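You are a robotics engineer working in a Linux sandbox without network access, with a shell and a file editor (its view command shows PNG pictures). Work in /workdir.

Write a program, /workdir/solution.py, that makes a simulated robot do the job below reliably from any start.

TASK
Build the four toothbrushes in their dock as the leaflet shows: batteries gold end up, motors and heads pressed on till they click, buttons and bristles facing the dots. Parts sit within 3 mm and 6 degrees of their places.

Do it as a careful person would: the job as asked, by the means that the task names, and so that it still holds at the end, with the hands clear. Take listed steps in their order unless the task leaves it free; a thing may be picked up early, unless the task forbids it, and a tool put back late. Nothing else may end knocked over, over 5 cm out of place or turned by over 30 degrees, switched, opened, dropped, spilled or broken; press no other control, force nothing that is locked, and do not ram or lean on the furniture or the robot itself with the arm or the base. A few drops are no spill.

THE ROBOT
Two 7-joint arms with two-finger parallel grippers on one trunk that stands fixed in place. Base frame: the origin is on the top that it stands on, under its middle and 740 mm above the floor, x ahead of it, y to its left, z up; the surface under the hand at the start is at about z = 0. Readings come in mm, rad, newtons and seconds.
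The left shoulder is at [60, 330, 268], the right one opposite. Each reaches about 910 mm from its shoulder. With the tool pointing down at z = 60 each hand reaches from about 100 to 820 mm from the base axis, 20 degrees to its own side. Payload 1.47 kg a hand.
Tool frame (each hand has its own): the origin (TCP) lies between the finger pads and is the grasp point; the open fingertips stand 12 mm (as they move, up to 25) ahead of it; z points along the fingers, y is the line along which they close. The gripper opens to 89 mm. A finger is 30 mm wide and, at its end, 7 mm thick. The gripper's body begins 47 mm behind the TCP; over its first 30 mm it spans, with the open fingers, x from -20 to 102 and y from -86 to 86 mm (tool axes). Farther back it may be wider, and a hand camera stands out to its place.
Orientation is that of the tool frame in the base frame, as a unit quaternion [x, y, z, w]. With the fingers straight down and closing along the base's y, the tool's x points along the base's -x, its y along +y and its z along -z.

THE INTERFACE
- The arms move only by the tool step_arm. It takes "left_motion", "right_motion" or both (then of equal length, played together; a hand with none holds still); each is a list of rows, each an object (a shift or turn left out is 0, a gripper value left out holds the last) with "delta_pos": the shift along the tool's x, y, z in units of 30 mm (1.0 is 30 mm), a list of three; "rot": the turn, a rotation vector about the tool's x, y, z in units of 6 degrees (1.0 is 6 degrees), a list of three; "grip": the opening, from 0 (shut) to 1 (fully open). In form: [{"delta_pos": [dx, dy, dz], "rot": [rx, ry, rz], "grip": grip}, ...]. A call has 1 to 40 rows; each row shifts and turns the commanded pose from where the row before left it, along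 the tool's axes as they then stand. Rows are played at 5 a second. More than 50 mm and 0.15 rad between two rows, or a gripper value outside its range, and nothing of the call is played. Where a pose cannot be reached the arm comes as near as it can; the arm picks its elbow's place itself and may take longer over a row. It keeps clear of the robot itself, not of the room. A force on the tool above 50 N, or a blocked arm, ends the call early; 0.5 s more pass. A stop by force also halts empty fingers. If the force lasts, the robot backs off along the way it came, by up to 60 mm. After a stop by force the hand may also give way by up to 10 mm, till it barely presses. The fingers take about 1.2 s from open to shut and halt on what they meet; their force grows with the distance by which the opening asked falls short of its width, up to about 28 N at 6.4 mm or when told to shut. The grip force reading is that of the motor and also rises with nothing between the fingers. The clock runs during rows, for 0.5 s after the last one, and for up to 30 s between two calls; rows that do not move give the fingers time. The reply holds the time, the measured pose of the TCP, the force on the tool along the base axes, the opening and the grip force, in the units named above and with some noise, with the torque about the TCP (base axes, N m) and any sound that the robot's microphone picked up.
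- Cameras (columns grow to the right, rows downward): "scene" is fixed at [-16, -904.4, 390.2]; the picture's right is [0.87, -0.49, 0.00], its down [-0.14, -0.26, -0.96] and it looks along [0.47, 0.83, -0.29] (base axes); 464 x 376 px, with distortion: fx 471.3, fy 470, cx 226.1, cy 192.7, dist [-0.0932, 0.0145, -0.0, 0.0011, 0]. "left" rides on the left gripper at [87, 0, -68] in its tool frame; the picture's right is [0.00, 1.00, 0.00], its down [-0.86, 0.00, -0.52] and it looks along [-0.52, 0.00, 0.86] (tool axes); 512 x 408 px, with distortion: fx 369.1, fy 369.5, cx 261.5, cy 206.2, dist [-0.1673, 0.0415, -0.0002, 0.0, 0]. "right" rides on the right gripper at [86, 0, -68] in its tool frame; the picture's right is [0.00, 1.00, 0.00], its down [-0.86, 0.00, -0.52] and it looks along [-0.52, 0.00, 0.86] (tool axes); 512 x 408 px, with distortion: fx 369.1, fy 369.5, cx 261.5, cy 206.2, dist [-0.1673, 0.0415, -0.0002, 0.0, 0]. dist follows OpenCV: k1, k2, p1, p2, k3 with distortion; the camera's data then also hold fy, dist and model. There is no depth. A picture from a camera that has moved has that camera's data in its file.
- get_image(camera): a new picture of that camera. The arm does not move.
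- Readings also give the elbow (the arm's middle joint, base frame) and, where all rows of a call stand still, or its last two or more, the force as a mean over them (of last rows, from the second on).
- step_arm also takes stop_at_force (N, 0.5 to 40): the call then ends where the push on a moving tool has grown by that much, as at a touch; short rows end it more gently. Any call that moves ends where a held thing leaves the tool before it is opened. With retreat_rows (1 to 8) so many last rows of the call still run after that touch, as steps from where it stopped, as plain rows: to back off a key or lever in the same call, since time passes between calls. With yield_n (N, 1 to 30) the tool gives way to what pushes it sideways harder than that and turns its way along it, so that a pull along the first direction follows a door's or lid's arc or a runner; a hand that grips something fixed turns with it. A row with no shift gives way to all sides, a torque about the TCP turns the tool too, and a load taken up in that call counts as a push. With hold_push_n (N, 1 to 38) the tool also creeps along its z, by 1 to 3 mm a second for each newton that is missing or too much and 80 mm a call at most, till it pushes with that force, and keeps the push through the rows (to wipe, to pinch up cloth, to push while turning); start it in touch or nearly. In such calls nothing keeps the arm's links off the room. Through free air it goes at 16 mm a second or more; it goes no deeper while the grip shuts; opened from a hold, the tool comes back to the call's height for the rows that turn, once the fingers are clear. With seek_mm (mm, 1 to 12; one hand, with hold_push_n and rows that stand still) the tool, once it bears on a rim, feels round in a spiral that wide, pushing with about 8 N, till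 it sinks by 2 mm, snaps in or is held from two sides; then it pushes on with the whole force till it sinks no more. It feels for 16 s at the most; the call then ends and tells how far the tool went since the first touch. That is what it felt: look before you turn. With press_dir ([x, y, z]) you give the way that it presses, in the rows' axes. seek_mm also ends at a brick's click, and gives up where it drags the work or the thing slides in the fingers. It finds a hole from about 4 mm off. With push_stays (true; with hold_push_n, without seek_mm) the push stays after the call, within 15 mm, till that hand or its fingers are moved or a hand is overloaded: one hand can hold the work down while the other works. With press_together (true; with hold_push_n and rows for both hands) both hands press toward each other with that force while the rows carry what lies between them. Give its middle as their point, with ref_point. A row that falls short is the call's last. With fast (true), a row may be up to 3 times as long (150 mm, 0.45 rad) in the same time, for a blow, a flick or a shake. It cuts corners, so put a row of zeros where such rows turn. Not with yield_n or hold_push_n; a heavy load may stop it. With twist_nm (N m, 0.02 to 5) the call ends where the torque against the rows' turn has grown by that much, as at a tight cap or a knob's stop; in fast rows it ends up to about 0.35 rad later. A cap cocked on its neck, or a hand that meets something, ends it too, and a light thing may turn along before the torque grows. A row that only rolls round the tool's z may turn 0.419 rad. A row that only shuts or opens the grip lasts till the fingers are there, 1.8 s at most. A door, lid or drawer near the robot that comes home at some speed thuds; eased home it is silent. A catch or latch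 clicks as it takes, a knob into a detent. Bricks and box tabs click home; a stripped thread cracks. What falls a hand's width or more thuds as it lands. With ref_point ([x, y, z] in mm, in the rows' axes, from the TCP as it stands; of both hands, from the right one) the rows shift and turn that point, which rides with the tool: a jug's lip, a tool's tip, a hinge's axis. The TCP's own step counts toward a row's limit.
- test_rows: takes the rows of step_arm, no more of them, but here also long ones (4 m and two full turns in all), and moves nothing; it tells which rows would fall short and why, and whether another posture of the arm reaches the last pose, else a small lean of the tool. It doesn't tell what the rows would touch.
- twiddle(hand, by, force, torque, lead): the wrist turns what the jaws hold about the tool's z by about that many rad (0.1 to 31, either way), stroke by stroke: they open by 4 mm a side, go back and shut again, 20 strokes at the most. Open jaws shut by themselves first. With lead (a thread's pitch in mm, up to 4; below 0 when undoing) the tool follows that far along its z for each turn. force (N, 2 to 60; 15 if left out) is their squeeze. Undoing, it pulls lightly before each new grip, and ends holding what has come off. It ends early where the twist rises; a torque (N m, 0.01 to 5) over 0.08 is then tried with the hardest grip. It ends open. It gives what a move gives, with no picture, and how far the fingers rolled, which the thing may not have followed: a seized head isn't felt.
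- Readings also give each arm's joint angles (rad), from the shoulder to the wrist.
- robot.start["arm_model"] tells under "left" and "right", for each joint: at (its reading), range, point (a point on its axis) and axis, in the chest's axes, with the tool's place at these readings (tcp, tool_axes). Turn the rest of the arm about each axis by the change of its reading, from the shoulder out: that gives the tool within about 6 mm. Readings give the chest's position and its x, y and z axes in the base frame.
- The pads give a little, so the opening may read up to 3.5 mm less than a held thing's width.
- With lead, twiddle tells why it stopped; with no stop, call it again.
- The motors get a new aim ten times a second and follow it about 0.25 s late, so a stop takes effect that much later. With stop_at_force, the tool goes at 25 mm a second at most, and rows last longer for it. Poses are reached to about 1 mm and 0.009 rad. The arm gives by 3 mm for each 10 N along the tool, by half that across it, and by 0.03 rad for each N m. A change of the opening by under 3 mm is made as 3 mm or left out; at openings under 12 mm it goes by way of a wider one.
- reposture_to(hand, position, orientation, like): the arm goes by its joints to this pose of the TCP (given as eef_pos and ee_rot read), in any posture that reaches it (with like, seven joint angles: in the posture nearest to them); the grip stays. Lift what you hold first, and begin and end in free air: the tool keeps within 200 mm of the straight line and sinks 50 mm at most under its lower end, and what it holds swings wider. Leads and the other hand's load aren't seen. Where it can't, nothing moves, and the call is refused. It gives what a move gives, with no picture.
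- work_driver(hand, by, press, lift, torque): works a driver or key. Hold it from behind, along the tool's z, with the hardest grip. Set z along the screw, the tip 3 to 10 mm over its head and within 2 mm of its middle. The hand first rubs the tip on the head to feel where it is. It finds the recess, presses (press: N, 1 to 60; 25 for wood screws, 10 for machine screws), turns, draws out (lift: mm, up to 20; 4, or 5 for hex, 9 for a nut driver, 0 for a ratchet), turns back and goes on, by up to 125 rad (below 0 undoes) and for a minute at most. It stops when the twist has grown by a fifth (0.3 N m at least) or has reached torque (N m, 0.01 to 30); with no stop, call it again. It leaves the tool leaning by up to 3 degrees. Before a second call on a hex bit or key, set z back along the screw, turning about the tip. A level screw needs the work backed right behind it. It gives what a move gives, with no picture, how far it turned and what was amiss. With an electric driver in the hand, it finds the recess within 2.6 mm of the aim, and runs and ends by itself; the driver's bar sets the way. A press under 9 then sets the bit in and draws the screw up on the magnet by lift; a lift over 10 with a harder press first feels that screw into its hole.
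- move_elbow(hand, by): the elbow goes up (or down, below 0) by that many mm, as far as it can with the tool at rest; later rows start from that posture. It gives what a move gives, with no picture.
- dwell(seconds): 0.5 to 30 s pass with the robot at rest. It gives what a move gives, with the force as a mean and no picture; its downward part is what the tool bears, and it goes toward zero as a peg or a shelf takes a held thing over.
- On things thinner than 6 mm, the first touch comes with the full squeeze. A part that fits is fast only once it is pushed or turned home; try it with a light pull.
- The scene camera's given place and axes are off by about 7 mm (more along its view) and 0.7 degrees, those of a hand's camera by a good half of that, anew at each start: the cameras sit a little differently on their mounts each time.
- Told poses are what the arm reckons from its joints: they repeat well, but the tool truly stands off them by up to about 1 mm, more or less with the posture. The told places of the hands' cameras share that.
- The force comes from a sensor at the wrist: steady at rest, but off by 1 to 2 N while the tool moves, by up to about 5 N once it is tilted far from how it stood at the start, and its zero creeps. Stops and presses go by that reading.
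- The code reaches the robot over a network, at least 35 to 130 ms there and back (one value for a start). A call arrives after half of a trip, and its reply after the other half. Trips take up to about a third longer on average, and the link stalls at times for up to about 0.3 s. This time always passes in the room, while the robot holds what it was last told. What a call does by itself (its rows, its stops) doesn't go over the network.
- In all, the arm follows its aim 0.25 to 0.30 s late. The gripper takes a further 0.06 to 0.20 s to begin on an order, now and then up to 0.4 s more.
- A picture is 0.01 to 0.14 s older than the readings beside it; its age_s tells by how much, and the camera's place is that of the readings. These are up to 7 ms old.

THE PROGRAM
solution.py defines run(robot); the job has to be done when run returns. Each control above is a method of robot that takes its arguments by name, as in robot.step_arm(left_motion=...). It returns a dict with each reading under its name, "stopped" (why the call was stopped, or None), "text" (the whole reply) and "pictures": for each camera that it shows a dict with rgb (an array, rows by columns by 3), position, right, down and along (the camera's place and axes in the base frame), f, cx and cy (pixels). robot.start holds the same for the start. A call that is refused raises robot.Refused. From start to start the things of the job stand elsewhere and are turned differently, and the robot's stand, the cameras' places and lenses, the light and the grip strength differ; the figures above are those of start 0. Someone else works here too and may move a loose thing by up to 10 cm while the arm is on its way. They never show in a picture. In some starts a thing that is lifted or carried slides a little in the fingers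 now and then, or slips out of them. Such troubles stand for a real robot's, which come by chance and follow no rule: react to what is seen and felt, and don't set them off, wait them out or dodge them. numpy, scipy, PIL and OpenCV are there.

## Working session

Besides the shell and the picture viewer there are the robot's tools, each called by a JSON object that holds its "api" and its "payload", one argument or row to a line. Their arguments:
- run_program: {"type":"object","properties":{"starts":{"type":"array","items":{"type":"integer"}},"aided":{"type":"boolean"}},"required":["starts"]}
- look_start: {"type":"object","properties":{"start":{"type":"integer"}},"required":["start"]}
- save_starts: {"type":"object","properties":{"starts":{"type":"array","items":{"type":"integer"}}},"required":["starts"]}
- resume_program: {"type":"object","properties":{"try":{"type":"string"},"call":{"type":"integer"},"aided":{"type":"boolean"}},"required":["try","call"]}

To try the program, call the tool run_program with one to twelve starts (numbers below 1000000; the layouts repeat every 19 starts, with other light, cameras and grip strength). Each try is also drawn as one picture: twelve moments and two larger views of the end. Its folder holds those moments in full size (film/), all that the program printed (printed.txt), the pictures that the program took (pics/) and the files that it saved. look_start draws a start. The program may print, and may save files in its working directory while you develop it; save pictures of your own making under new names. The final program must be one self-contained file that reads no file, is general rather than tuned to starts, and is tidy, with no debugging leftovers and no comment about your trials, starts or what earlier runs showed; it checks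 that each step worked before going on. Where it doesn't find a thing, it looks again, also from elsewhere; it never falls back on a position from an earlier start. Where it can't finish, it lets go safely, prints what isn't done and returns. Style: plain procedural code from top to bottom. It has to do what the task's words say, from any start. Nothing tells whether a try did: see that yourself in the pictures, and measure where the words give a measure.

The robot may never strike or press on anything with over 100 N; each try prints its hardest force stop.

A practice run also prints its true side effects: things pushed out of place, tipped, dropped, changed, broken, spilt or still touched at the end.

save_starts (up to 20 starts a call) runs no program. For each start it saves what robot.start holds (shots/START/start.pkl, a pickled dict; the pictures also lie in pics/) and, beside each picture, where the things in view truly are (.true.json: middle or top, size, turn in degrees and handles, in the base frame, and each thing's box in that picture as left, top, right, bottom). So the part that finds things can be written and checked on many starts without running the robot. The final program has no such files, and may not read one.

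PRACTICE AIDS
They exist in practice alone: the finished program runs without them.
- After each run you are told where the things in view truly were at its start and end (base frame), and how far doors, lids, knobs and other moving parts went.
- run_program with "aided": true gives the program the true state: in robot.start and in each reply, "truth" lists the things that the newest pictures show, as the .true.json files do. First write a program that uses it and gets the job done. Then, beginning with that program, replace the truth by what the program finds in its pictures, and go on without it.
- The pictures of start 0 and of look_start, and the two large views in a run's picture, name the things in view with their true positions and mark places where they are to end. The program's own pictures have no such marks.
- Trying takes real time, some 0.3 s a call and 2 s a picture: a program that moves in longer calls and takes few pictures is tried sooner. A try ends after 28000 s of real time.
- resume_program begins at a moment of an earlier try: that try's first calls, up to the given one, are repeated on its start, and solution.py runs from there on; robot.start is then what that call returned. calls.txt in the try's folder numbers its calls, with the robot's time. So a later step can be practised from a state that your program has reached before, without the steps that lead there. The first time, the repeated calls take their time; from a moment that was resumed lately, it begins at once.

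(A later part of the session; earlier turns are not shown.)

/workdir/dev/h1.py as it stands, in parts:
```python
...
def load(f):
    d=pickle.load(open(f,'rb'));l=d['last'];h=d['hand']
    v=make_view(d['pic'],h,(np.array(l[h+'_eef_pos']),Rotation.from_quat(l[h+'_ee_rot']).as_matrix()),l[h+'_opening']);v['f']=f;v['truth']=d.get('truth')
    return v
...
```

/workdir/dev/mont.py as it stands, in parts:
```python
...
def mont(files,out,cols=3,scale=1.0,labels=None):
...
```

```bash
cd /workdir; cat dev/base.py dev/kin.py dev/lib.py dev/t3.py
```

```text
import numpy as np, cv2, pickle, time
from scipy.spatial.transform import Rotation as Rot
S={}
def upd(r):
    S['last']=r
    return r
def pose(h):
    r=S['last']
    return np.array(r[h+'_eef_pos'],float), Rot.from_quat(r[h+'_ee_rot']).as_matrix()
DOWN=np.array([[-1.,0,0],[0,1,0],[0,0,-1]])
def Rz(d): return Rot.from_euler('z',d,degrees=True).as_matrix()
def Ry(d): return Rot.from_euler('y',d,degrees=True).as_matrix()
def Rx(d): return Rot.from_euler('x',d,degrees=True).as_matrix()
def rows_to(p0,R0,p1,R1,mm=45,rad=0.14,grip=None):
    rv=Rot.from_matrix(R0.T@R1).as_rotvec()
    n=int(max(1,np.ceil(np.linalg.norm(p1-p0)/mm),np.ceil(np.linalg.norm(rv)/rad)))
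    rows=[];R=R0
    for i in range(n):
        row={'delta_pos':list(map(float,R.T@(p1-p0)/n/30)),'rot':list(map(float,rv/n/np.radians(6)))}
        if grip is not None: row['grip']=grip
        rows.append(row);R=R@Rot.from_rotvec(rv/n).as_matrix()
    return rows
def go(h,p,R=None,mm=45,rad=0.14,grip=None,**kw):
    p0,R0=pose(h)
    if R is None:R=R0
    rows=rows_to(p0,R0,np.array(p,float),R,mm,rad,grip)
    for i in range(0,len(rows),40):
        r=upd(S['robot'].step_arm(**{h+'_motion':rows[i:i+40]},**kw))
        if r['stopped']: print('STOP',r['stopped']);break
    p2,R2=pose(h)
    print(h,'go',np.round(p,1),'err',np.round(p2-p,1),np.round(np.degrees(Rot.from_matrix(R2@R.T).as_rotvec()),1),'t',r['t'],'F',r[h+'_force'],'op',r[h+'_opening'],'q',r[h+'_joint angles'],list(r.get('pictures',{}).keys()))
    return r
def grip(h,mm):
    r=upd(S['robot'].step_arm(**{h+'_motion':[{'grip':float(np.clip(mm/89,0,1))}]}))
    print(h,'grip',mm,'op',r[h+'_opening'],'gf',r[h+'_grip_force'],'F',r[h+'_force'],r['stopped'])
    return r
def snap(c,name=None):
    r=S['robot'].get_image(camera=c)
    if name: pickle.dump(r,open(name+'.pkl','wb'))
    return r
def turn_about(axis, angle):
    k = np.cross(np.eye(3), axis / np.linalg.norm(axis))
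    angle = np.asarray(angle, float)[..., None, None]
    return np.eye(3) + np.sin(angle) * k + (1 - np.cos(angle)) * (k @ k)
def forward(hand, q):
    m = S['model'][hand]
    R = np.tile(np.eye(3), (len(q), 1, 1)); t = np.tile(S['chest'], (len(q), 1))
    points, axes = [], []
    for j in range(7):
        p, a = np.array(m['point'][j]), np.array(m['axis'][j])
        points.append(R @ p + t); axes.append(R @ a)
        R = R @ turn_about(a, q[:, j] - m['at'][j])
        t = points[-1] - R @ p
    return R @ np.array(m['tcp']) + t, R @ np.array(m['tool_axes']).T, np.stack(points, 1), np.stack(axes, 1)
def solve(hand,q,p,R,free,n=30):
    q=q.copy()
    for _ in range(n):
        tp,tR,pts,ax=forward(hand,q)
        e=np.hstack([(p-tp)/300,Rot.from_matrix(R@tR.transpose(0,2,1)).as_rotvec()])
        J=np.concatenate([np.cross(ax,tp[:,None]-pts)/300,ax],2).transpose(0,2,1)*free
        d=(J.transpose(0,2,1)@np.linalg.solve(J@J.transpose(0,2,1)+1e-3*np.eye(6),e[...,None]))[...,0]
        q+=d/np.maximum(1,np.abs(d).max(1,keepdims=True)/0.5)
    return q,np.linalg.norm(e,axis=1)
def postures(hand,p,R):
    m=S['model'][hand];sh=np.array(m['point'][0])+S['chest'];w=p-250*R[:,2]-sh
    q1=np.arctan2(w[1],w[0])*m['axis'][0][2]
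    seeds=np.array([[q1-q3*0.7,-0.2,q3,2.1,q5,q6,0] for q3 in (0,-.5,.5,-1,1) for q5,q6 in ((0,1),(1.5,1),(-1.5,1),(0,-1),(3,1))])
    _,tR,_,ax=forward(hand,seeds)
    x=np.cross(np.cross(ax[:,6],R[:,0]),ax[:,6])
    seeds[:,6]=np.arctan2((np.cross(tR[:,:,0],x)*ax[:,6]).sum(1),(tR[:,:,0]*x).sum(1))
    q,e=solve(hand,seeds,p,R,np.array([1,1,0,1,1,1,1]))
    lim=np.array(m['range']);mid=lim.mean(1)
    q=(q-mid+np.pi)%(2*np.pi)-np.pi+mid
    margin=np.minimum(q-lim[:,0],lim[:,1]-q)
    cost=np.abs(q[:,2])+0.3*np.abs(q[:,4])+5*(np.maximum(0,0.35-margin)).sum(1)
    ok=(e<2e-3)&(margin.min(1)>0.03)
    return q[ok][np.argsort(cost[ok])]
def jump(h,p,R):
    p=np.array(p,float)
    for q in postures(h,p,R)[:4]:
        try:
            r=upd(S['robot'].reposture_to(hand=h,position=list(p),orientation=list(Rot.from_matrix(R).as_quat()),like=list(q)))
        except S['robot'].Refused as e:
            print('refused',p,e);continue
        p2,R2=pose(h)
        print(h,'jump',np.round(p),'err',np.round(p2-p,1),'t',r['t'],'q',np.round(q,2),'dq',np.round(r[h+'_joint angles']-q,2),r['stopped'])
        return True
    print('no jump',p);return False
def init(robot):
    S['robot']=robot;upd(robot.start);S['model']=robot.start['arm_model'];S['chest']=np.array(robot.start['chest position']);S['n']=0
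def keep(h,tag):
    r=S['robot'].get_image(camera=h);S['n']+=1
    pickle.dump({'pic':r['pictures'][h],'truth':r.get('truth'),'last':{k:v for k,v in S['last'].items() if k not in('pictures','truth','arm_model')},'hand':h},open(f"{S['n']:03d}_{h}_{tag}.pkl",'wb'))
def aim(cam,target,yaw):
    """tool pose with the camera at cam, looking (10 deg above its middle) at target"""
    d=np.array(target,float)-cam;d/=np.linalg.norm(d)
    y=Rz(yaw)@[0,1,0];y=y-d*(y@d);y/=np.linalg.norm(y)
    R=np.stack([np.cross(y,d),y,d],1)@Ry(21)
    return np.array(cam)-R@[87,0,-68],R
import sys,re
def rep(h,r,tag):
    upd(r);p,R=pose(h)
    extra=[l for l in r['text'].split('\n') if not re.match(r'(t:|left|right|chest)',l)]
    print(f"{tag:14s} t{r['t']:.1f}",np.round(p,1),'F',r[h+'_force'],'op',r[h+'_opening'],'gf',r[h+'_grip_force'],r['stopped'],extra,flush=True)
    return r
def mv(h,p,R=None,tag='mv',mm=45,rad=0.14,**kw):
    p0,R0=pose(h)
    if R is None:R=R0
    return rep(h,S['robot'].step_arm(**{h+'_motion':rows_to(p0,R0,np.array(p,float),R,mm,rad)},**kw),tag)
def fine(h,p,R):
    for i in range(4):
        mv(h,p,R,'fine')
        if np.linalg.norm(pose(h)[0]-p)<0.35:break
def gr(h,mm): return rep(h,S['robot'].step_arm(**{h+'_motion':[{'grip':float(np.clip(mm/89,0,1))}]}),'grip%d'%mm)
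def up(h,d): return mv(h,pose(h)[0]+[0,0,d],None,'up')
def see(h,tag):
    upd(S['robot'].dwell(seconds=0.5));keep(h,tag)
def peek(h,tg,off,yaw):
    p,R=aim(np.add(tg,off),tg,yaw);jump(h,p,R);see(h,'peek')
import sys
def run(robot):
    sys.stdout=open('log.txt','w')
    init(robot)
    hd=[t for t in robot.start['truth'] if t['name']=='pink brush head'][0]['centre']
    D=np.array([hd[0]-38,hd[1]+190,48.])
    go('left',pose('left')[0]*[1,1,0]+[0,0,360]);go('right',pose('right')[0]*[1,1,0]+[0,0,360])
    jump('left',[300,430,380],Rz(30)@DOWN)
    for h,s in(('right',-1),('left',1)):
        for y,cx,tx in ((440,-20,-110),(440,20,150),(260,20,150),(260,-20,-110),(80,-20,-110),(80,20,150)):
            Y=D[1]+s*y
            p,R=aim([D[0]+cx,Y,430],[D[0]+tx,Y,0],s*np.clip((s*Y-180)*0.12,0,45))
            if jump(h,p,R): keep(h,'survey')
        if h=='right':
            p,R=aim(D+[30,0,260],D+[300,0,30],0)
            if jump(h,p,R): keep(h,'leaflet')
        for off,yaw in (((-130,0,200),0),((0,s*60,230),s*10),((0,s*110,230),s*90),((40,0,230),s*180),((0,-s*90,230),s*235)):
            p,R=aim(D+off,D,yaw)
            if jump(h,p,R): keep(h,'dock')
        jump(h,[300,s*430,380],Rz(30*s)@DOWN)
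```

```bash
cd /workdir; cat dev/mktruth.py; python3 -c "
import pickle,numpy as np
TR=pickle.load(open('dev/truth.pkl','rb'))
print(TR[0][0])
for L in range(19):
    hd=[t for t in TR[L] if t['name']=='pink brush head'][0]['centre'];D=np.array([hd[0]-30,hd[1]+190])
    print('L',L,'dock',D.round(),len(TR[L]))
    o=[]
    for t in TR[L]:
        if 'head' in t['name']:continue
        o.append('%s %s t%d'%(t['name'].replace('toothbrush ','').replace(' ','_')[:14],(t['centre']-[D[0],D[1],0]).round().astype(int).tolist(),t['tilt']))
    print('  ','; '.join(o))
" | cut -c1-900
```

```text
import pickle,glob,json,numpy as np
TR={}
for s in range(19,38):
    d=glob.glob(f'/workdir/runs/00[78]_start{s}')[0]
    T=[]
    L=[pickle.load(open(f,'rb'))['truth'] for f in sorted(glob.glob(d+'/*.pkl'))]+[json.load(open(f))['things'] for f in glob.glob(f'/workdir/shots/{s-19}/pics/*.true.json')]
    for l in L:
        for x in l:
            if not any(y['name']==x['name'] and np.linalg.norm(np.subtract(x['centre'],y['centre']))<6 for y in T): T.append(x)
    TR[s-19]=T
    print(s-19,len(T),[ (x['name'],x['centre'],x['size'],x['yaw']) for x in T if not any(k in x['name'] for k in('handle','battery','ring','motor','brush head','dock','board'))], [(x['name'][:12],x['centre'],x['tilt']) for x in T if 'motor' in x['name'] and x['tilt']!=90])
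pickle.dump(TR,open('/workdir/dev/truth.pkl','wb'))
{'name': 'blue brush handle', 'centre': [473.0, 361.0, 51.0], 'size': [25.0, 25.0, 78.0], 'yaw': 11.0, 'tilt': 0, 'foot_top_z': [12.0, 90.0]}
L 0 dock [330. -30.] 18Traceback (most recent call last):
  File "<string>", line 11, in <module>
    o.append('%s %s t%d'%(t['name'].replace('toothbrush ','').replace(' ','_')[:14],(t['centre']-[D[0],D[1],0]).round().astype(int).tolist(),t['tilt']))
                                                                                     ~~~~~~~~~~~^~~~~~~~~~~~~~
TypeError: unsupported operand type(s) for -: 'list' and 'list'
```

View /workdir/v/s24.png

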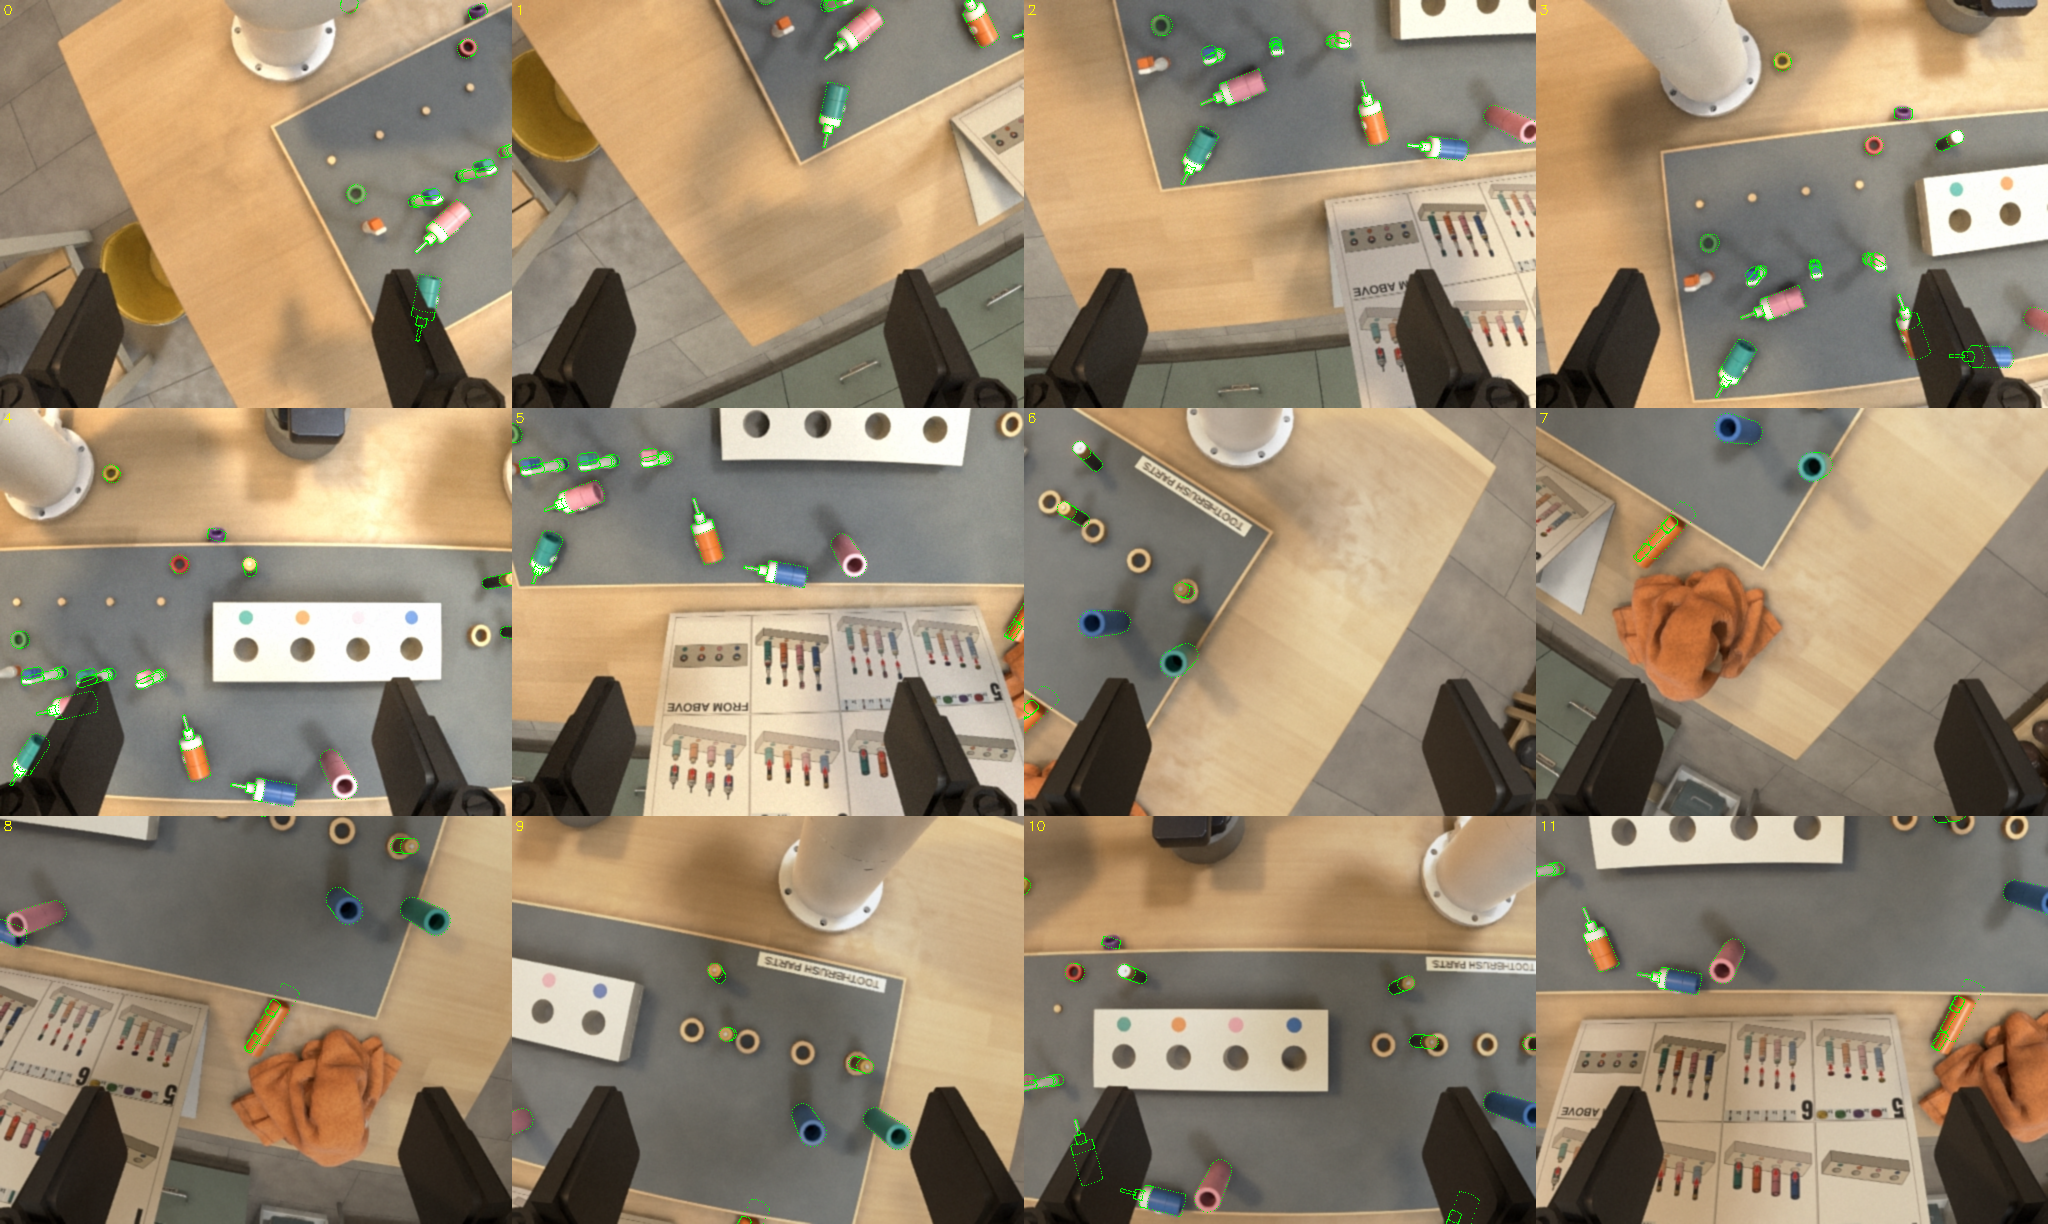

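```bash
cd /workdir; python3 -c "
import pickle,numpy as np
TR=pickle.load(open('dev/truth.pkl','rb'))
for L in range(19):
    hd=[t for t in TR[L] if t['name']=='pink brush head'][0]['centre'];D=np.array([hd[0]-30,hd[1]+190])
    o=[]
    for t in sorted(TR[L],key=lambda t:t['name'].split()[-1]):
        k=t['name'].split()[-1]
        if k not in('handle','motor','ring','battery'):continue
        c=np.array(t['centre'])
        o.append('%s(%d,%d,%d)%s'%(k[0].upper(),*c,'' if t['tilt']==(90 if k=='motor' else 0) else 't%d'%t['tilt']))
    print('L',L,D.round().astype(int),' '.join(o))
"
```

```text
L 0 [330 -30] B(276,158,37) B(313,249,37) B(317,284,37) B(245,164,37) H(473,361,51) H(509,-49,51) H(368,240,51) H(353,321,51) M(483,-279,25) M(434,-418,25) M(459,-131,25) R(234,-310,17) R(305,-305,17) R(211,-157,17) R(235,-234,17)
L 1 [330  70] B(317,260,37) B(264,259,37) B(305,417,37) B(311,497,25) H(368,361,51) H(550,102,35)t45 H(494,399,51) H(344,303,51) M(513,-90,24) M(394,-311,24) M(454,-50,24) R(195,-278,5) R(211,-196,17) R(223,-144,17) R(242,-30,17)
L 2 [280 -80] B(169,136,37) B(259,136,37) B(216,111,37) B(254,321,37) H(404,281,51) H(405,-1,51) H(320,186,51) H(343,262,51) M(439,-283,24) M(420,-577,13) R(272,-470,17) R(191,-370,17) R(197,-222,17) R(186,-171,17)
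L 3 [330  20] B(199,210,25) B(308,423,37) B(309,362,37) B(303,231,37) H(451,418,51) H(410,34,51) H(497,286,51) H(353,310,51) M(452,-124,25) M(466,-265,25) R(239,-322,17) R(327,-384,17) R(314,-224,17) R(236,-100,17)
L 4 [ 330 -130] B(234,71,37) B(317,122,37) B(279,54,37) B(317,246,37) H(402,222,51) H(478,55,51) H(352,64,51) H(502,248,51) M(480,-272,24) M(463,-566,16)t85 R(247,-542,17) R(313,-405,17) R(234,-346,17) R(306,-280,17)
L 5 [280  20] B(191,-66,37) B(203,226,37) B(263,250,37) B(267,396,37) H(336,349,51) H(412,28,51) H(508,307,12)t90 H(326,432,51) M(444,-52,24) M(353,-287,24) M(391,-133,24) R(66,-241,5) R(273,-350,17) R(148,-106,10)t43 R(184,-148,17)
L 6 [330  20] B(178,221,7)t90 B(292,230,37) B(317,334,37) B(305,367,37) H(449,267,51) H(442,53,51) H(347,396,51) H(516,355,51) M(460,-63,25) M(407,-246,25) M(547,-145,12) R(305,-325,17) R(322,-392,17) R(142,-168,5) R(184,-106,5)t180
L 7 [330 -30] B(317,222,37) B(278,164,37) B(232,149,37) B(197,164,25) H(512,201,51) H(391,182,51) H(350,275,51) H(360,225,51) M(468,-133,25) M(457,-540,12) M(500,-223,25) R(242,-449,17) R(193,-439,5) R(258,-246,17) R(215,-287,17)
L 8 [330 -30] B(179,185,7)t90 B(237,182,37) B(297,165,37) B(317,346,37) H(345,382,51) H(497,-32,51) H(472,344,51) H(559,244,12)t90 M(496,-228,24) M(407,-281,24) R(224,-362,17) R(266,-320,17) R(200,-151,10)t50 R(158,-113,5)
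L 9 [330 -30] B(264,187,37) B(317,222,37) B(227,172,37) B(264,155,37) H(392,198,51) H(400,99,51) H(343,369,51) H(448,441,12)t90 M(482,-276,25) M(403,-485,12) M(499,-178,25) M(476,-346,25) R(308,-410,17) R(212,-362,17) R(227,-201,17) R(291,-461,5)
L 10 [280 -80] B(254,94,37) B(266,132,37) B(190,98,37) B(184,136,37) H(458,249,51) H(501,86,35)t43 H(289,191,51) H(330,327,51) M(466,-182,25) M(367,-422,25) M(407,-226,25) M(423,-373,25) R(227,-412,17) R(131,-394,5)t180 R(40,-157,5) R(221,-527,5)t180
L 11 [280 -30] B(205,177,37) B(258,256,37) B(162,151,37) B(267,346,37) H(297,124,51) H(446,133,51) H(449,249,51) H(299,212,51) M(423,-257,25) M(359,-335,25) M(399,-181,25) R(276,-298,17) R(190,-313,17) R(201,-152,17) R(77,-106,5)
L 12 [330  70] B(289,278,37) B(210,281,37) B(313,407,37) B(236,248,37) H(475,300,51) H(362,242,51) H(469,350,51) H(325,485,51) M(484,-162,25) M(402,-267,25) M(491,2,25) M(489,-240,25) R(208,-211,17) R(143,-236,5) R(306,-159,17) R(229,-126,17)
L 13 [ 330 -130] B(230,-235,37) B(317,122,37) B(271,63,37) B(317,246,37) H(413,262,51) H(428,-140,51) H(492,191,51) H(365,212,51) M(500,-261,25) M(425,-396,25) M(537,-311,12) R(213,-443,17) R(318,-501,17) R(196,-316,5) R(252,-342,17)
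L 14 [330 -30] B(234,149,37) B(317,222,37) B(317,284,37) B(279,143,37) H(447,335,51) H(488,117,51) H(498,352,51) H(386,275,51) M(490,-303,24) M(418,-398,24) M(502,-200,24) R(284,-361,17) R(324,-404,17) R(200,-194,10)t50 R(194,-123,10)t90
L 15 [330 -30] B(261,177,37) B(291,143,37) B(311,386,37) B(175,175,7)t90 H(455,315,51) H(494,-24,51) H(426,215,51) H(362,265,51) M(573,-232,12) M(459,-428,25) M(499,-99,25) M(427,-341,25) R(194,-337,5) R(102,-421,5) R(157,-145,5) R(233,-160,17)
L 16 [330  20] B(182,203,25) B(225,241,37) B(274,219,37) B(317,396,37) H(326,177,51) H(494,103,51) H(509,411,51) H(381,365,51) M(534,-236,12) M(453,-304,25) M(466,-94,25) R(197,-308,10)t90 R(264,-388,17) R(85,-139,5) R(245,-196,17)
L 17 [330 -30] B(298,160,37) B(317,284,37) B(245,185,37) B(175,-97,7)t90 H(371,229,51) H(495,118,51) H(500,227,51) H(435,378,51) M(459,-157,24) M(408,-437,24) M(470,-93,24) R(250,-322,17) R(212,-420,17) R(230,-279,17) R(249,-103,17)
L 18 [280  20] B(247,216,37) B(128,207,7)t90 B(126,257,7)t90 B(267,396,37) H(297,353,51) H(377,44,51) H(388,492,12)t90 H(409,250,51) M(495,-213,13)t89 M(456,-360,24) M(469,-158,24) M(357,-389,24) R(259,-390,17) R(81,-256,5) R(258,-222,17) R(42,-121,5)
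```

```bash
cd /workdir; cat dev/t6.py; python3 -c "
import pickle,numpy as np
d=pickle.load(open('shots/0/start.pkl','rb'))
print(d.keys())
for h in('left','right'):
    m=d['arm_model'][h]
    for k,v in m.items():print(h,k,np.round(np.array(v),3).tolist())
"
```

```text
def run(robot):
    sys.stdout=open('log.txt','w');np.set_printoptions(suppress=True)
    init(robot)
    H=np.array([330.3,-60.8,0]);c=np.array([0.2,-0.8,0]);h='right';R=DOWN
    for f in (6,9,12,15,18,22):
        r=rep(h,robot.step_arm(right_motion=[{}]*5,hold_push_n=f),'push%d'%f)
        if 'heard' in r['text']:break
    see(h,'held')
    gr(h,30);up(h,100);gr(h,89);peek(h,H+[0,0,150],[0,-140,140],90)
    up(h,100);gr(h,0);jump(h,[322,-190,300],DOWN);mv(h,[322,-180,55],DOWN);see(h,'dock')
    for i in range(8):
        mv(h,pose(h)[0]+[0,4,0],DOWN,'side',mm=2,stop_at_force=12)
    see(h,'dock')
dict_keys(['stopped', 'text', 't', 'left_eef_pos', 'left_ee_rot', 'left_force', 'left_wrist_torque', 'left_opening', 'left_grip_force', 'left_joint angles', 'left_elbow', 'right_eef_pos', 'right_ee_rot', 'right_force', 'right_wrist_torque', 'right_opening', 'right_grip_force', 'right_joint angles', 'right_elbow', 'chest position', 'chest axes', 'pictures', 'arm_model'])
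left at [0.692, -0.222, -0.237, 2.133, -0.055, 1.226, -2.662]
left range [[-3.054, 3.054], [-2.025, 2.059], [-3.054, 3.054], [-0.052, 3.159], [-3.054, 3.054], [-1.658, 3.107], [-3.054, 3.054]]
left point [[60.0, 330.0, 0.0], [60.0, 330.0, 0.0], [10.3, 371.1, 285.8], [56.5, 348.9, 297.1], [367.8, 192.2, 254.0], [367.8, 192.2, 254.0], [435.2, 157.2, 157.0]]
left axis [[0.0, 0.0, -1.0], [0.638, 0.77, 0.0], [0.17, -0.14, -0.975], [0.443, 0.895, -0.052], [-0.835, 0.433, 0.338], [0.461, 0.888, 0.0], [0.0, -0.0, 1.0]]Traceback (most recent call last):
    return bound(*args, **kwds)
numpy._core._exceptions._UFuncOutputCastingError: Cannot cast ufunc 'multiply' output from dtype('float64') to dtype('bool') with casting rule 'same_kind'

During handling of the above exception, another exception occurred:

Traceback (most recent call last):
  File "<string>", line 7, in <module>
    for k,v in m.items():print(h,k,np.round(np.array(v),3).tolist())
                                   ~~~~~~~~^^^^^^^^^^^^^^^
numpy._core._exceptions._UFuncOutputCastingError: Cannot cast ufunc 'multiply' output from dtype('float64') to dtype('bool') with casting rule 'same_kind'
```

```bash
cd /workdir; python3 -c "
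import pickle,numpy as np
d=pickle.load(open('shots/0/start.pkl','rb'))
for h in('left','right'):
    m=d['arm_model'][h]
    for k,v in m.items():
        if k in('tcp','tool_axes') or k not in ('at','range','point','axis'):print(h,k,v)
print(d['text'][:1500])
"; cat dev/t5.py; ls runs/010_start0 runs/011_start0 runs/012_start0; cat dev/sheet.py dev/mont.py
```

```text
left slides [False, False, False, False, False, False, False]
left tcp [435.2, 157.2, 7.2]
left tool_axes [[-1.0, -0.0005, 0.0003], [-0.0005, 1.0, 0.0002], [-0.0003, 0.0002, -1.0]]
right slides [False, False, False, False, False, False, False]
right tcp [362.9, -147.5, 40.9]
right tool_axes [[-1.0, 0.0003, 0.0004], [0.0003, 1.0, -0.0005], [-0.0004, -0.0005, -1.0]]
t: 0.0
left_eef_pos: [435.2, 157.1, 275.1]
left_ee_rot: [0.0, 1.0, 0.0, 0.0]
left_force: [0.0, 0.0, 0.0]
left_wrist_torque: [0.0, 0.0, 0.0]
left_opening: 88.8
left_grip_force: 0.0
left_joint angles: [0.691, -0.222, -0.237, 2.133, -0.056, 1.225, -2.662]
left_elbow: [56.9, 349.0, 564.9]
right_eef_pos: [362.9, -147.4, 308.9]
right_ee_rot: [0.0, 1.0, 0.0, 0.0]
right_force: [0.0, 0.0, 0.0]
right_wrist_torque: [0.0, 0.0, 0.0]
right_opening: 88.8
right_grip_force: 0.0
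right_joint angles: [0.998, -0.463, -0.367, 2.218, -0.164, 1.361, -2.44]
right_elbow: [29.0, -413.1, 552.1]
chest position: [-0.1, -0.1, 268.1]
chest axes: [[1.0, 0.0, 0.0], [0.0, 1.0, 0.0], [0.0, 0.0, 1.0]]
import sys,re
def rep(h,r,tag):
    upd(r);p,R=pose(h)
    extra=[l for l in r['text'].split('\n') if not re.match(r'(t:|left_|right_|chest)',l)]
    print(f"{tag:14s} t{r['t']:.1f}",np.round(p,1),'F',r[h+'_force'],'op',r[h+'_opening'],'gf',r[h+'_grip_force'],r['stopped'],extra,flush=True)
    return r
def mv(h,p,R=None,tag='mv',mm=45,rad=0.14,**kw):
    p0,R0=pose(h)
    if R is None:R=R0
    return rep(h,S['robot'].step_arm(**{h+'_motion':rows_to(p0,R0,np.array(p,float),R,mm,rad)},**kw),tag)
def fine(h,p,R):
    for i in range(4):
        mv(h,p,R,'fine')
        if np.linalg.norm(pose(h)[0]-p)<0.35:break
def gr(h,mm): return rep(h,S['robot'].step_arm(**{h+'_motion':[{'grip':float(np.clip(mm/89,0,1))}]}),'grip%d'%mm)
def up(h,d): return mv(h,pose(h)[0]+[0,0,d],None,'up')
def see(h,tag):
    upd(S['robot'].dwell(seconds=0.5));keep(h,tag)
def peek(h,tg,off,yaw):
    p,R=aim(np.add(tg,off),tg,yaw);jump(h,p,R);see(h,'peek')
def run(robot):
    sys.stdout=open('log.txt','w');np.set_printoptions(suppress=True)
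    init(robot)
    up('left',80);jump('right',[300,-430,380],Rz(-30)@DOWN)
    H=np.array([330.3,-60.8,0]);c=np.array([0.2,-0.8,0])
    h='left';R=Rz(90)@DOWN
    gr(h,45);jump(h,[368,240,200],R);fine(h,c+[368,240,125],R);mv(h,c+[368,240,88],R);gr(h,0);up(h,90);see(h,'held')
    jump(h,H+[0,0,180],R);fine(h,H+[0,0,130],R);mv(h,H+[0,0,80],R,'insert',mm=5,stop_at_force=6);gr(h,45);up(h,100)
    R=DOWN
    gr(h,30);jump(h,[245,164,200],R);fine(h,c+[245,164,100],R);mv(h,c+[245,164,74],R);gr(h,0);up(h,110);see(h,'held')
    jump(h,H+[0,0,190],R);fine(h,H+[0,0,165],R);mv(h,H+[0,0,105],R,'insert',mm=5,stop_at_force=6);gr(h,30);up(h,100)
    gr(h,89);peek(h,H+[0,0,90],[0,140,130],-90)
    jump(h,[300,430,380],Rz(30)@DOWN)
    h='right'
    R=Rz(-133)@Ry(45)@DOWN;P=np.array([459,-131,24.5])+c
    a=Rz(-133)@[1,0,0];G=P+a*(-37+28)-R[:,2]*22
    gr(h,45);jump(h,G+[0,0,200],R);fine(h,G+[0,0,40],R);mv(h,G,R);gr(h,0);up(h,180);see(h,'held')
    R=Rz(0)@Ry(-45)@DOWN;G=H+[0,0,28]-R[:,2]*22
    jump(h,G+[0,0,170],R);fine(h,G+[0,0,120],R);see(h,'held');mv(h,G+[0,0,80],R,'insert',mm=5,stop_at_force=3);see(h,'held');gr(h,45);mv(h,pose(h)[0]-R[:,2]*80);up(h,50)
    gr(h,89);peek(h,H+[0,0,110],[0,-140,100],90)
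runs/010_start0:
001_left_held.pkl
002_left_held.pkl
003_left_peek.pkl
004_right_held.pkl
005_right_held.pkl
006_right_held.pkl
007_right_peek.pkl
calls.txt
film
film.png
log.txt
pics
printed.txt
solution.py

runs/011_start0:
001_right_above.pkl
002_right_held.pkl
003_right_held.pkl
004_right_held.pkl
005_right_held.pkl
006_right_held.pkl
007_right_held.pkl
008_right_held.pkl
009_right_above.pkl
010_right_held.pkl
011_right_held.pkl
012_right_held.pkl
013_right_held.pkl
014_right_held.pkl
015_right_peek.pkl
calls.txt
film
film.png
log.txt
pics
printed.txt
solution.py

runs/012_start0:
001_right_held.pkl
002_right_peek.pkl
003_right_dock.pkl
004_right_dock.pkl
calls.txt
film
film.png
log.txt
pics
printed.txt
solution.py
import sys,glob,pickle,cv2
sys.path.insert(0,'/workdir/dev')
from mont import mont
fs=sorted(glob.glob(sys.argv[1]))
mont([pickle.load(open(f,'rb'))['pic']['rgb'][:,:,::-1].copy() for f in fs],'/workdir/v/a.png',int(sys.argv[2]),float(sys.argv[3]))
import sys,cv2,numpy as np
def mont(files,out,cols=3,scale=1.0,labels=None):
    ims=[cv2.imread(f) if isinstance(f,str) else f for f in files]
    ims=[cv2.resize(i,None,fx=scale,fy=scale,interpolation=cv2.INTER_CUBIC if scale>1 else cv2.INTER_AREA) for i in ims]
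    h=max(i.shape[0] for i in ims);w=max(i.shape[1] for i in ims)
    rows=(len(ims)+cols-1)//cols
    M=np.zeros((rows*h,cols*w,3),np.uint8)
    for k,i in enumerate(ims):
        i=i.copy()
        lab=labels[k] if labels else (files[k][-28:] if isinstance(files[k],str) else str(k))
        cv2.putText(i,lab,(3,14),0,0.45,(0,255,255),1)
        M[k//cols*h:k//cols*h+i.shape[0],k%cols*w:k%cols*w+i.shape[1]]=i
    cv2.imwrite(out,M)
if __name__=='__main__':
    mont(sys.argv[4:],sys.argv[1],int(sys.argv[2]),float(sys.argv[3]))
```

```bash
cd /workdir; cat runs/011_start0/log.txt | cut -c1-200 | head -90
```

```text
dict_keys(['stopped', 'text', 't', 'left_eef_pos', 'left_ee_rot', 'left_force', 'left_mean force', 'left_wrist_torque', 'left_opening', 'left_grip_force', 'left_joint angles', 'left_elbow', 'right_eef
up             t101.8 [330.4 -90.3 261.2] F [0.2, 0.3, -0.4] op 88.8 gf 0.0 None []
grip45         t103.4 [330.5 -90.2 261.1] F [0.2, 0.1, -0.5] op 45.5 gf 0.1 None []
right jump [330. -61. 230.] err [ 0.2  0.8 -0.1] t 105.2 q [ 0.78 -0.29  0.    2.34 -0.    1.1   0.78] dq [-0.04  0.    0.04 -0.    0.01  0.   -0.01] None
fine           t106.0 [330.2 -61.4 189.5] F [0.0, 0.1, -0.5] op 45.5 gf 0.0 None []
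fine           t106.9 [330.2 -60.4 190.4] F [0.0, 0.2, -0.3] op 45.5 gf 0.1 None []
fine           t107.7 [331.  -60.7 190.4] F [-0.1, 0.4, -0.5] op 45.5 gf 0.1 None []
fine           t108.5 [329.7 -61.2 189.2] F [0.0, 0.1, -0.4] op 45.5 gf 0.1 None []
mv             t110.6 [329.9 -61.1 145.1] F [0.0, 0.4, -0.3] op 45.5 gf 0.1 None []
grip0          t112.0 [330.  -61.2 145.2] F [0.0, 0.5, 0.0] op 24.8 gf 27.8 None []
twist          t115.0 [330.2 -61.4 145.3] F [-0.1, 0.4, -0.1] op 24.8 gf 28.3 None []
[-0.03, -0.01, 0.0]
twist          t116.8 [330.  -61.2 145.3] F [0.0, 0.5, 0.0] op 24.8 gf 27.8 None []
[-0.05, 0.02, 0.0]
press          t118.8 [330.2 -61.  145.1] F [-0.2, 0.2, 1.9] op 24.8 gf 27.8 None []
press          t119.6 [330.4 -60.8 145. ] F [-0.5, 0.1, 4.2] op 24.8 gf 28.1 None []
press          t120.4 [330.5 -60.5 144.8] F [-0.4, 0.1, 4.2] op 24.8 gf 27.5 None []
press          t121.2 [331.  -60.1 144.8] F [-0.8, -0.2, 5.8] op 24.8 gf 27.6 None []
press          t122.0 [331.5 -60.2 144.8] F [-1.0, -0.2, 7.5] op 24.8 gf 27.9 None []
press          t122.8 [331.5 -60.1 144.8] F [-1.0, -0.1, 7.5] op 24.8 gf 27.7 None []
press          t123.7 [331.4 -59.5 144.7] F [-0.8, -0.6, 9.2] op 24.8 gf 27.9 None []
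press          t124.5 [331.5 -59.8 144.7] F [-0.6, -0.3, 10.9] op 24.8 gf 28.8 None []
press          t125.3 [331.9 -59.2 144.6] F [-1.0, -0.4, 12.2] op 24.8 gf 27.9 None []
press          t126.1 [331.8 -59.2 144.6] F [-1.0, -0.3, 12.3] op 24.8 gf 28.1 None []
press          t126.9 [331.8 -59.4 143.6] F [-3.1, -1.0, 13.9] op 24.8 gf 27.3 None ['heard: snap']
press          t127.7 [331.9 -59.3 143.6] F [-3.5, -1.2, 15.5] op 24.8 gf 27.6 None []
mv             t129.7 [329.9 -60.9 144. ] F [1.0, 2.3, 3.1] op 24.8 gf 28.0 None []
mv             t131.8 [329.4 -62.2 144.2] F [0.5, 1.3, 0.6] op 24.8 gf 27.9 stopped in row 1 (right hand): the force on the tool changed by as much as was asked; the commanded pose now lies on the row
twist          t133.3 [328.8 -61.8 144. ] F [1.6, 2.4, -0.3] op 24.8 gf 28.0 None []
[0.23, -0.12, 0.02]
grip45         t135.6 [328.1 -62.9 143.9] F [-0.1, 0.0, 0.0] op 44.4 gf 0.1 None []
up             t136.8 [328.2 -62.5 243.9] F [0.2, 0.1, -0.4] op 44.4 gf 0.2 None []
grip36         t138.1 [328.6 -62.4 243. ] F [0.0, 0.1, -0.1] op 35.6 gf 0.2 None []
right jump [ 211. -157.  200.] err [ 0.   0.5 -0.6] t 139.7 q [ 0.85 -0.89  0.    2.82 -0.    1.21  2.42] dq [-0.06  0.    0.05  0.    0.04 -0.   -0.04] None
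fine           t141.1 [ 210.8 -158.7   60.2] F [-0.2, -0.1, -0.2] op 35.6 gf 0.1 None []
fine           t141.9 [ 211.6 -157.2   59.3] F [-0.2, 0.1, -0.2] op 35.6 gf 0.1 None []
fine           t142.7 [ 211.2 -157.8   60.7] F [0.0, -0.4, -0.3] op 35.6 gf 0.0 None []
fine           t143.6 [ 211.2 -157.6   59.5] F [-0.2, 0.0, -0.2] op 35.6 gf 0.0 None []
mv             t144.4 [ 211.1 -158.1   38.5] F [-0.2, 0.2, -0.4] op 35.6 gf 0.2 None []
grip0          t145.8 [ 211.1 -158.1   38.6] F [0.1, 0.2, -0.2] op 20.7 gf 28.0 None []
up             t147.2 [ 210.4 -158.4  208.5] F [0.1, 0.1, -0.4] op 20.7 gf 27.7 None []
right jump [330. -61. 240.] err [ 0.2  0.2 -0.5] t 154.4 q [ 0.78 -0.3   0.    2.32 -0.    1.13 -2.36] dq [ 0.03  0.   -0.02 -0.   -0.    0.    0.01] None
fine           t155.4 [330.5 -61.  205.6] F [-0.1, 0.0, -0.3] op 20.7 gf 27.9 None []
fine           t156.2 [330.5 -60.9 204.6] F [-0.1, 0.0, -0.3] op 20.7 gf 28.1 None []
fine           t157.0 [330.5 -60.8 204.5] F [0.0, 0.0, -0.4] op 20.7 gf 28.7 None []
fine           t157.9 [329.7 -60.3 205.4] F [0.1, 0.2, -0.4] op 20.7 gf 27.5 None []
insert         t160.4 [330.6 -60.4 171. ] F [0.1, 0.2, 0.5] op 20.7 gf 27.6 stopped in row 10 (right hand): the force on the tool changed by as much as was asked; the commanded pose now lies on the ro
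grip30         t162.5 [330.5 -60.6 170.9] F [0.1, 0.0, -0.2] op 29.9 gf 0.0 None []
up             t163.5 [330.8 -61.8 250.8] F [0.1, -0.1, -0.6] op 29.9 gf 0.0 None []
right jump [ 362. -406.  220.] err [ 0.4  0.4 -1. ] t 169.9 q [-0.82 -0.62  0.5   2.55  0.31  1.17  2.62] dq [-0.  0.  0.  0.  0. -0. -0.] None
fine           t171.1 [ 362.2 -406.6  120.4] F [-0.2, 0.1, -0.9] op 29.9 gf 0.1 None []
fine           t171.9 [ 361.6 -407.3  120.2] F [0.1, 0.0, -0.6] op 29.9 gf 0.1 None []
fine           t172.8 [ 362.8 -406.9  120. ] F [0.0, 0.1, -0.3] op 29.9 gf 0.0 None []
fine           t173.6 [ 362.  -406.5  120.3] F [0.0, 0.0, -0.2] op 29.9 gf 0.0 None []
mv             t176.5 [ 362.  -407.    64.9] F [-0.1, 0.2, -0.3] op 29.9 gf 0.3 None []
grip0          t177.9 [ 362.  -406.9   64.8] F [-0.2, 0.3, -0.2] op 11.5 gf 27.4 None []
lift           t180.0 [ 362.3 -407.5   95.3] F [-0.4, 0.0, -0.6] op 11.5 gf 28.0 None []
up             t182.7 [ 362.1 -406.8  255.3] F [-0.1, 0.1, -0.4] op 11.5 gf 27.9 None []
right jump [330. -61. 260.] err [ 0.  -0.1  0.1] t 189.0 q [ 0.78 -0.32  0.    2.27 -0.    1.19 -2.36] dq [-0.02 -0.    0.01 -0.    0.01  0.   -0.01] None
fine           t190.0 [329.8 -61.4 231.9] F [-0.3, 0.2, -0.2] op 11.5 gf 27.8 None []
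fine           t190.8 [330.6 -60.7 231.9] F [-0.2, 0.2, -0.4] op 11.5 gf 27.8 None []
insert         t193.5 [330.7 -60.5 218.8] F [0.1, 0.2, -1.1] op 11.5 gf 28.0 stopped in row 5 (right hand): the force on the tool changed by as much as was asked; the commanded pose now lies on the ro
press          t195.5 [330.9 -60.4 219. ] F [0.0, 0.2, -1.2] op 11.5 gf 28.1 None []
press          t196.3 [330.9 -60.5 217.4] F [0.1, 0.3, -1.1] op 11.5 gf 27.9 None []
press          t197.1 [330.9 -60.5 217.3] F [0.0, 0.2, -1.1] op 11.5 gf 28.2 None []
press          t197.9 [331.  -60.3 216.6] F [0.0, 0.0, 0.5] op 11.5 gf 28.1 None []
press          t198.8 [331.1 -60.3 216.6] F [0.0, -0.2, 1.9] op 11.5 gf 28.1 None []
press          t199.6 [331.  -60.3 216.3] F [0.0, -0.1, 2.0] op 11.5 gf 27.6 None []
press          t200.4 [330.9 -60.4 214.5] F [0.1, -0.1, 1.9] op 11.5 gf 27.7 None []
press          t201.2 [330.9 -60.4 214.2] F [0.0, -0.1, 2.0] op 11.5 gf 27.8 None []
press          t202.0 [331.  -60.4 213.1] F [0.1, -0.1, 3.0] op 11.5 gf 27.7 None []
press          t202.8 [331.  -60.4 213.1] F [-0.1, -0.1, 2.8] op 11.5 gf 28.3 None []
press          t203.7 [331.  -60.7 212.7] F [-0.1, 0.1, 4.1] op 11.5 gf 28.2 None []
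press          t204.5 [331.4 -60.4 212.5] F [-0.4, -0.2, 5.4] op 11.5 gf 27.9 None []
up             t207.2 [330.9 -60.2 222.5] F [-0.2, 0.2, -1.1] op 11.5 gf 28.1 None []
insert         t209.7 [330.7 -60.7 212.2] F [0.2, 0.1, 0.1] op 11.5 gf 27.6 stopped in row 4 (right hand): the force on the tool changed by as much as was asked; the commanded pose now lies on the row
grip30         t211.0 [330.6 -60.7 212.1] F [0.1, 0.1, -0.2] op 29.9 gf 0.1 None []
up             t213.1 [330.4 -60.5 311.2] F [0.0, 0.1, -0.1] op 29.9 gf 0.1 None []
grip89         t214.7 [330.4 -60.5 311. ] F [-0.1, 0.1, -0.2] op 88.3 gf 0.0 None []
right jump [330. -94. 263.] err [-0.2 -0.1 -0.3] t 220.2 q [ 0.52 -0.58  0.    2.55  0.43  0.99  1.89] dq [-0.04 -0.    0.03  0.    0.02  0.01 -0.02] None
```

```bash
cd /workdir; python3 - <<'E'
import sys,glob,pickle
sys.path.insert(0,'dev')
from mont import mont
fs=sorted(glob.glob('runs/010_start0/*.pkl'))+sorted(glob.glob('runs/011_start0/*.pkl'))[:13]
mont([pickle.load(open(f,'rb'))['pic']['rgb'][:,:,::-1].copy() for f in fs],'v/a.png',5,0.8,[f[5:8]+f[15:] for f in fs])
E
```

```text
(no output)
```

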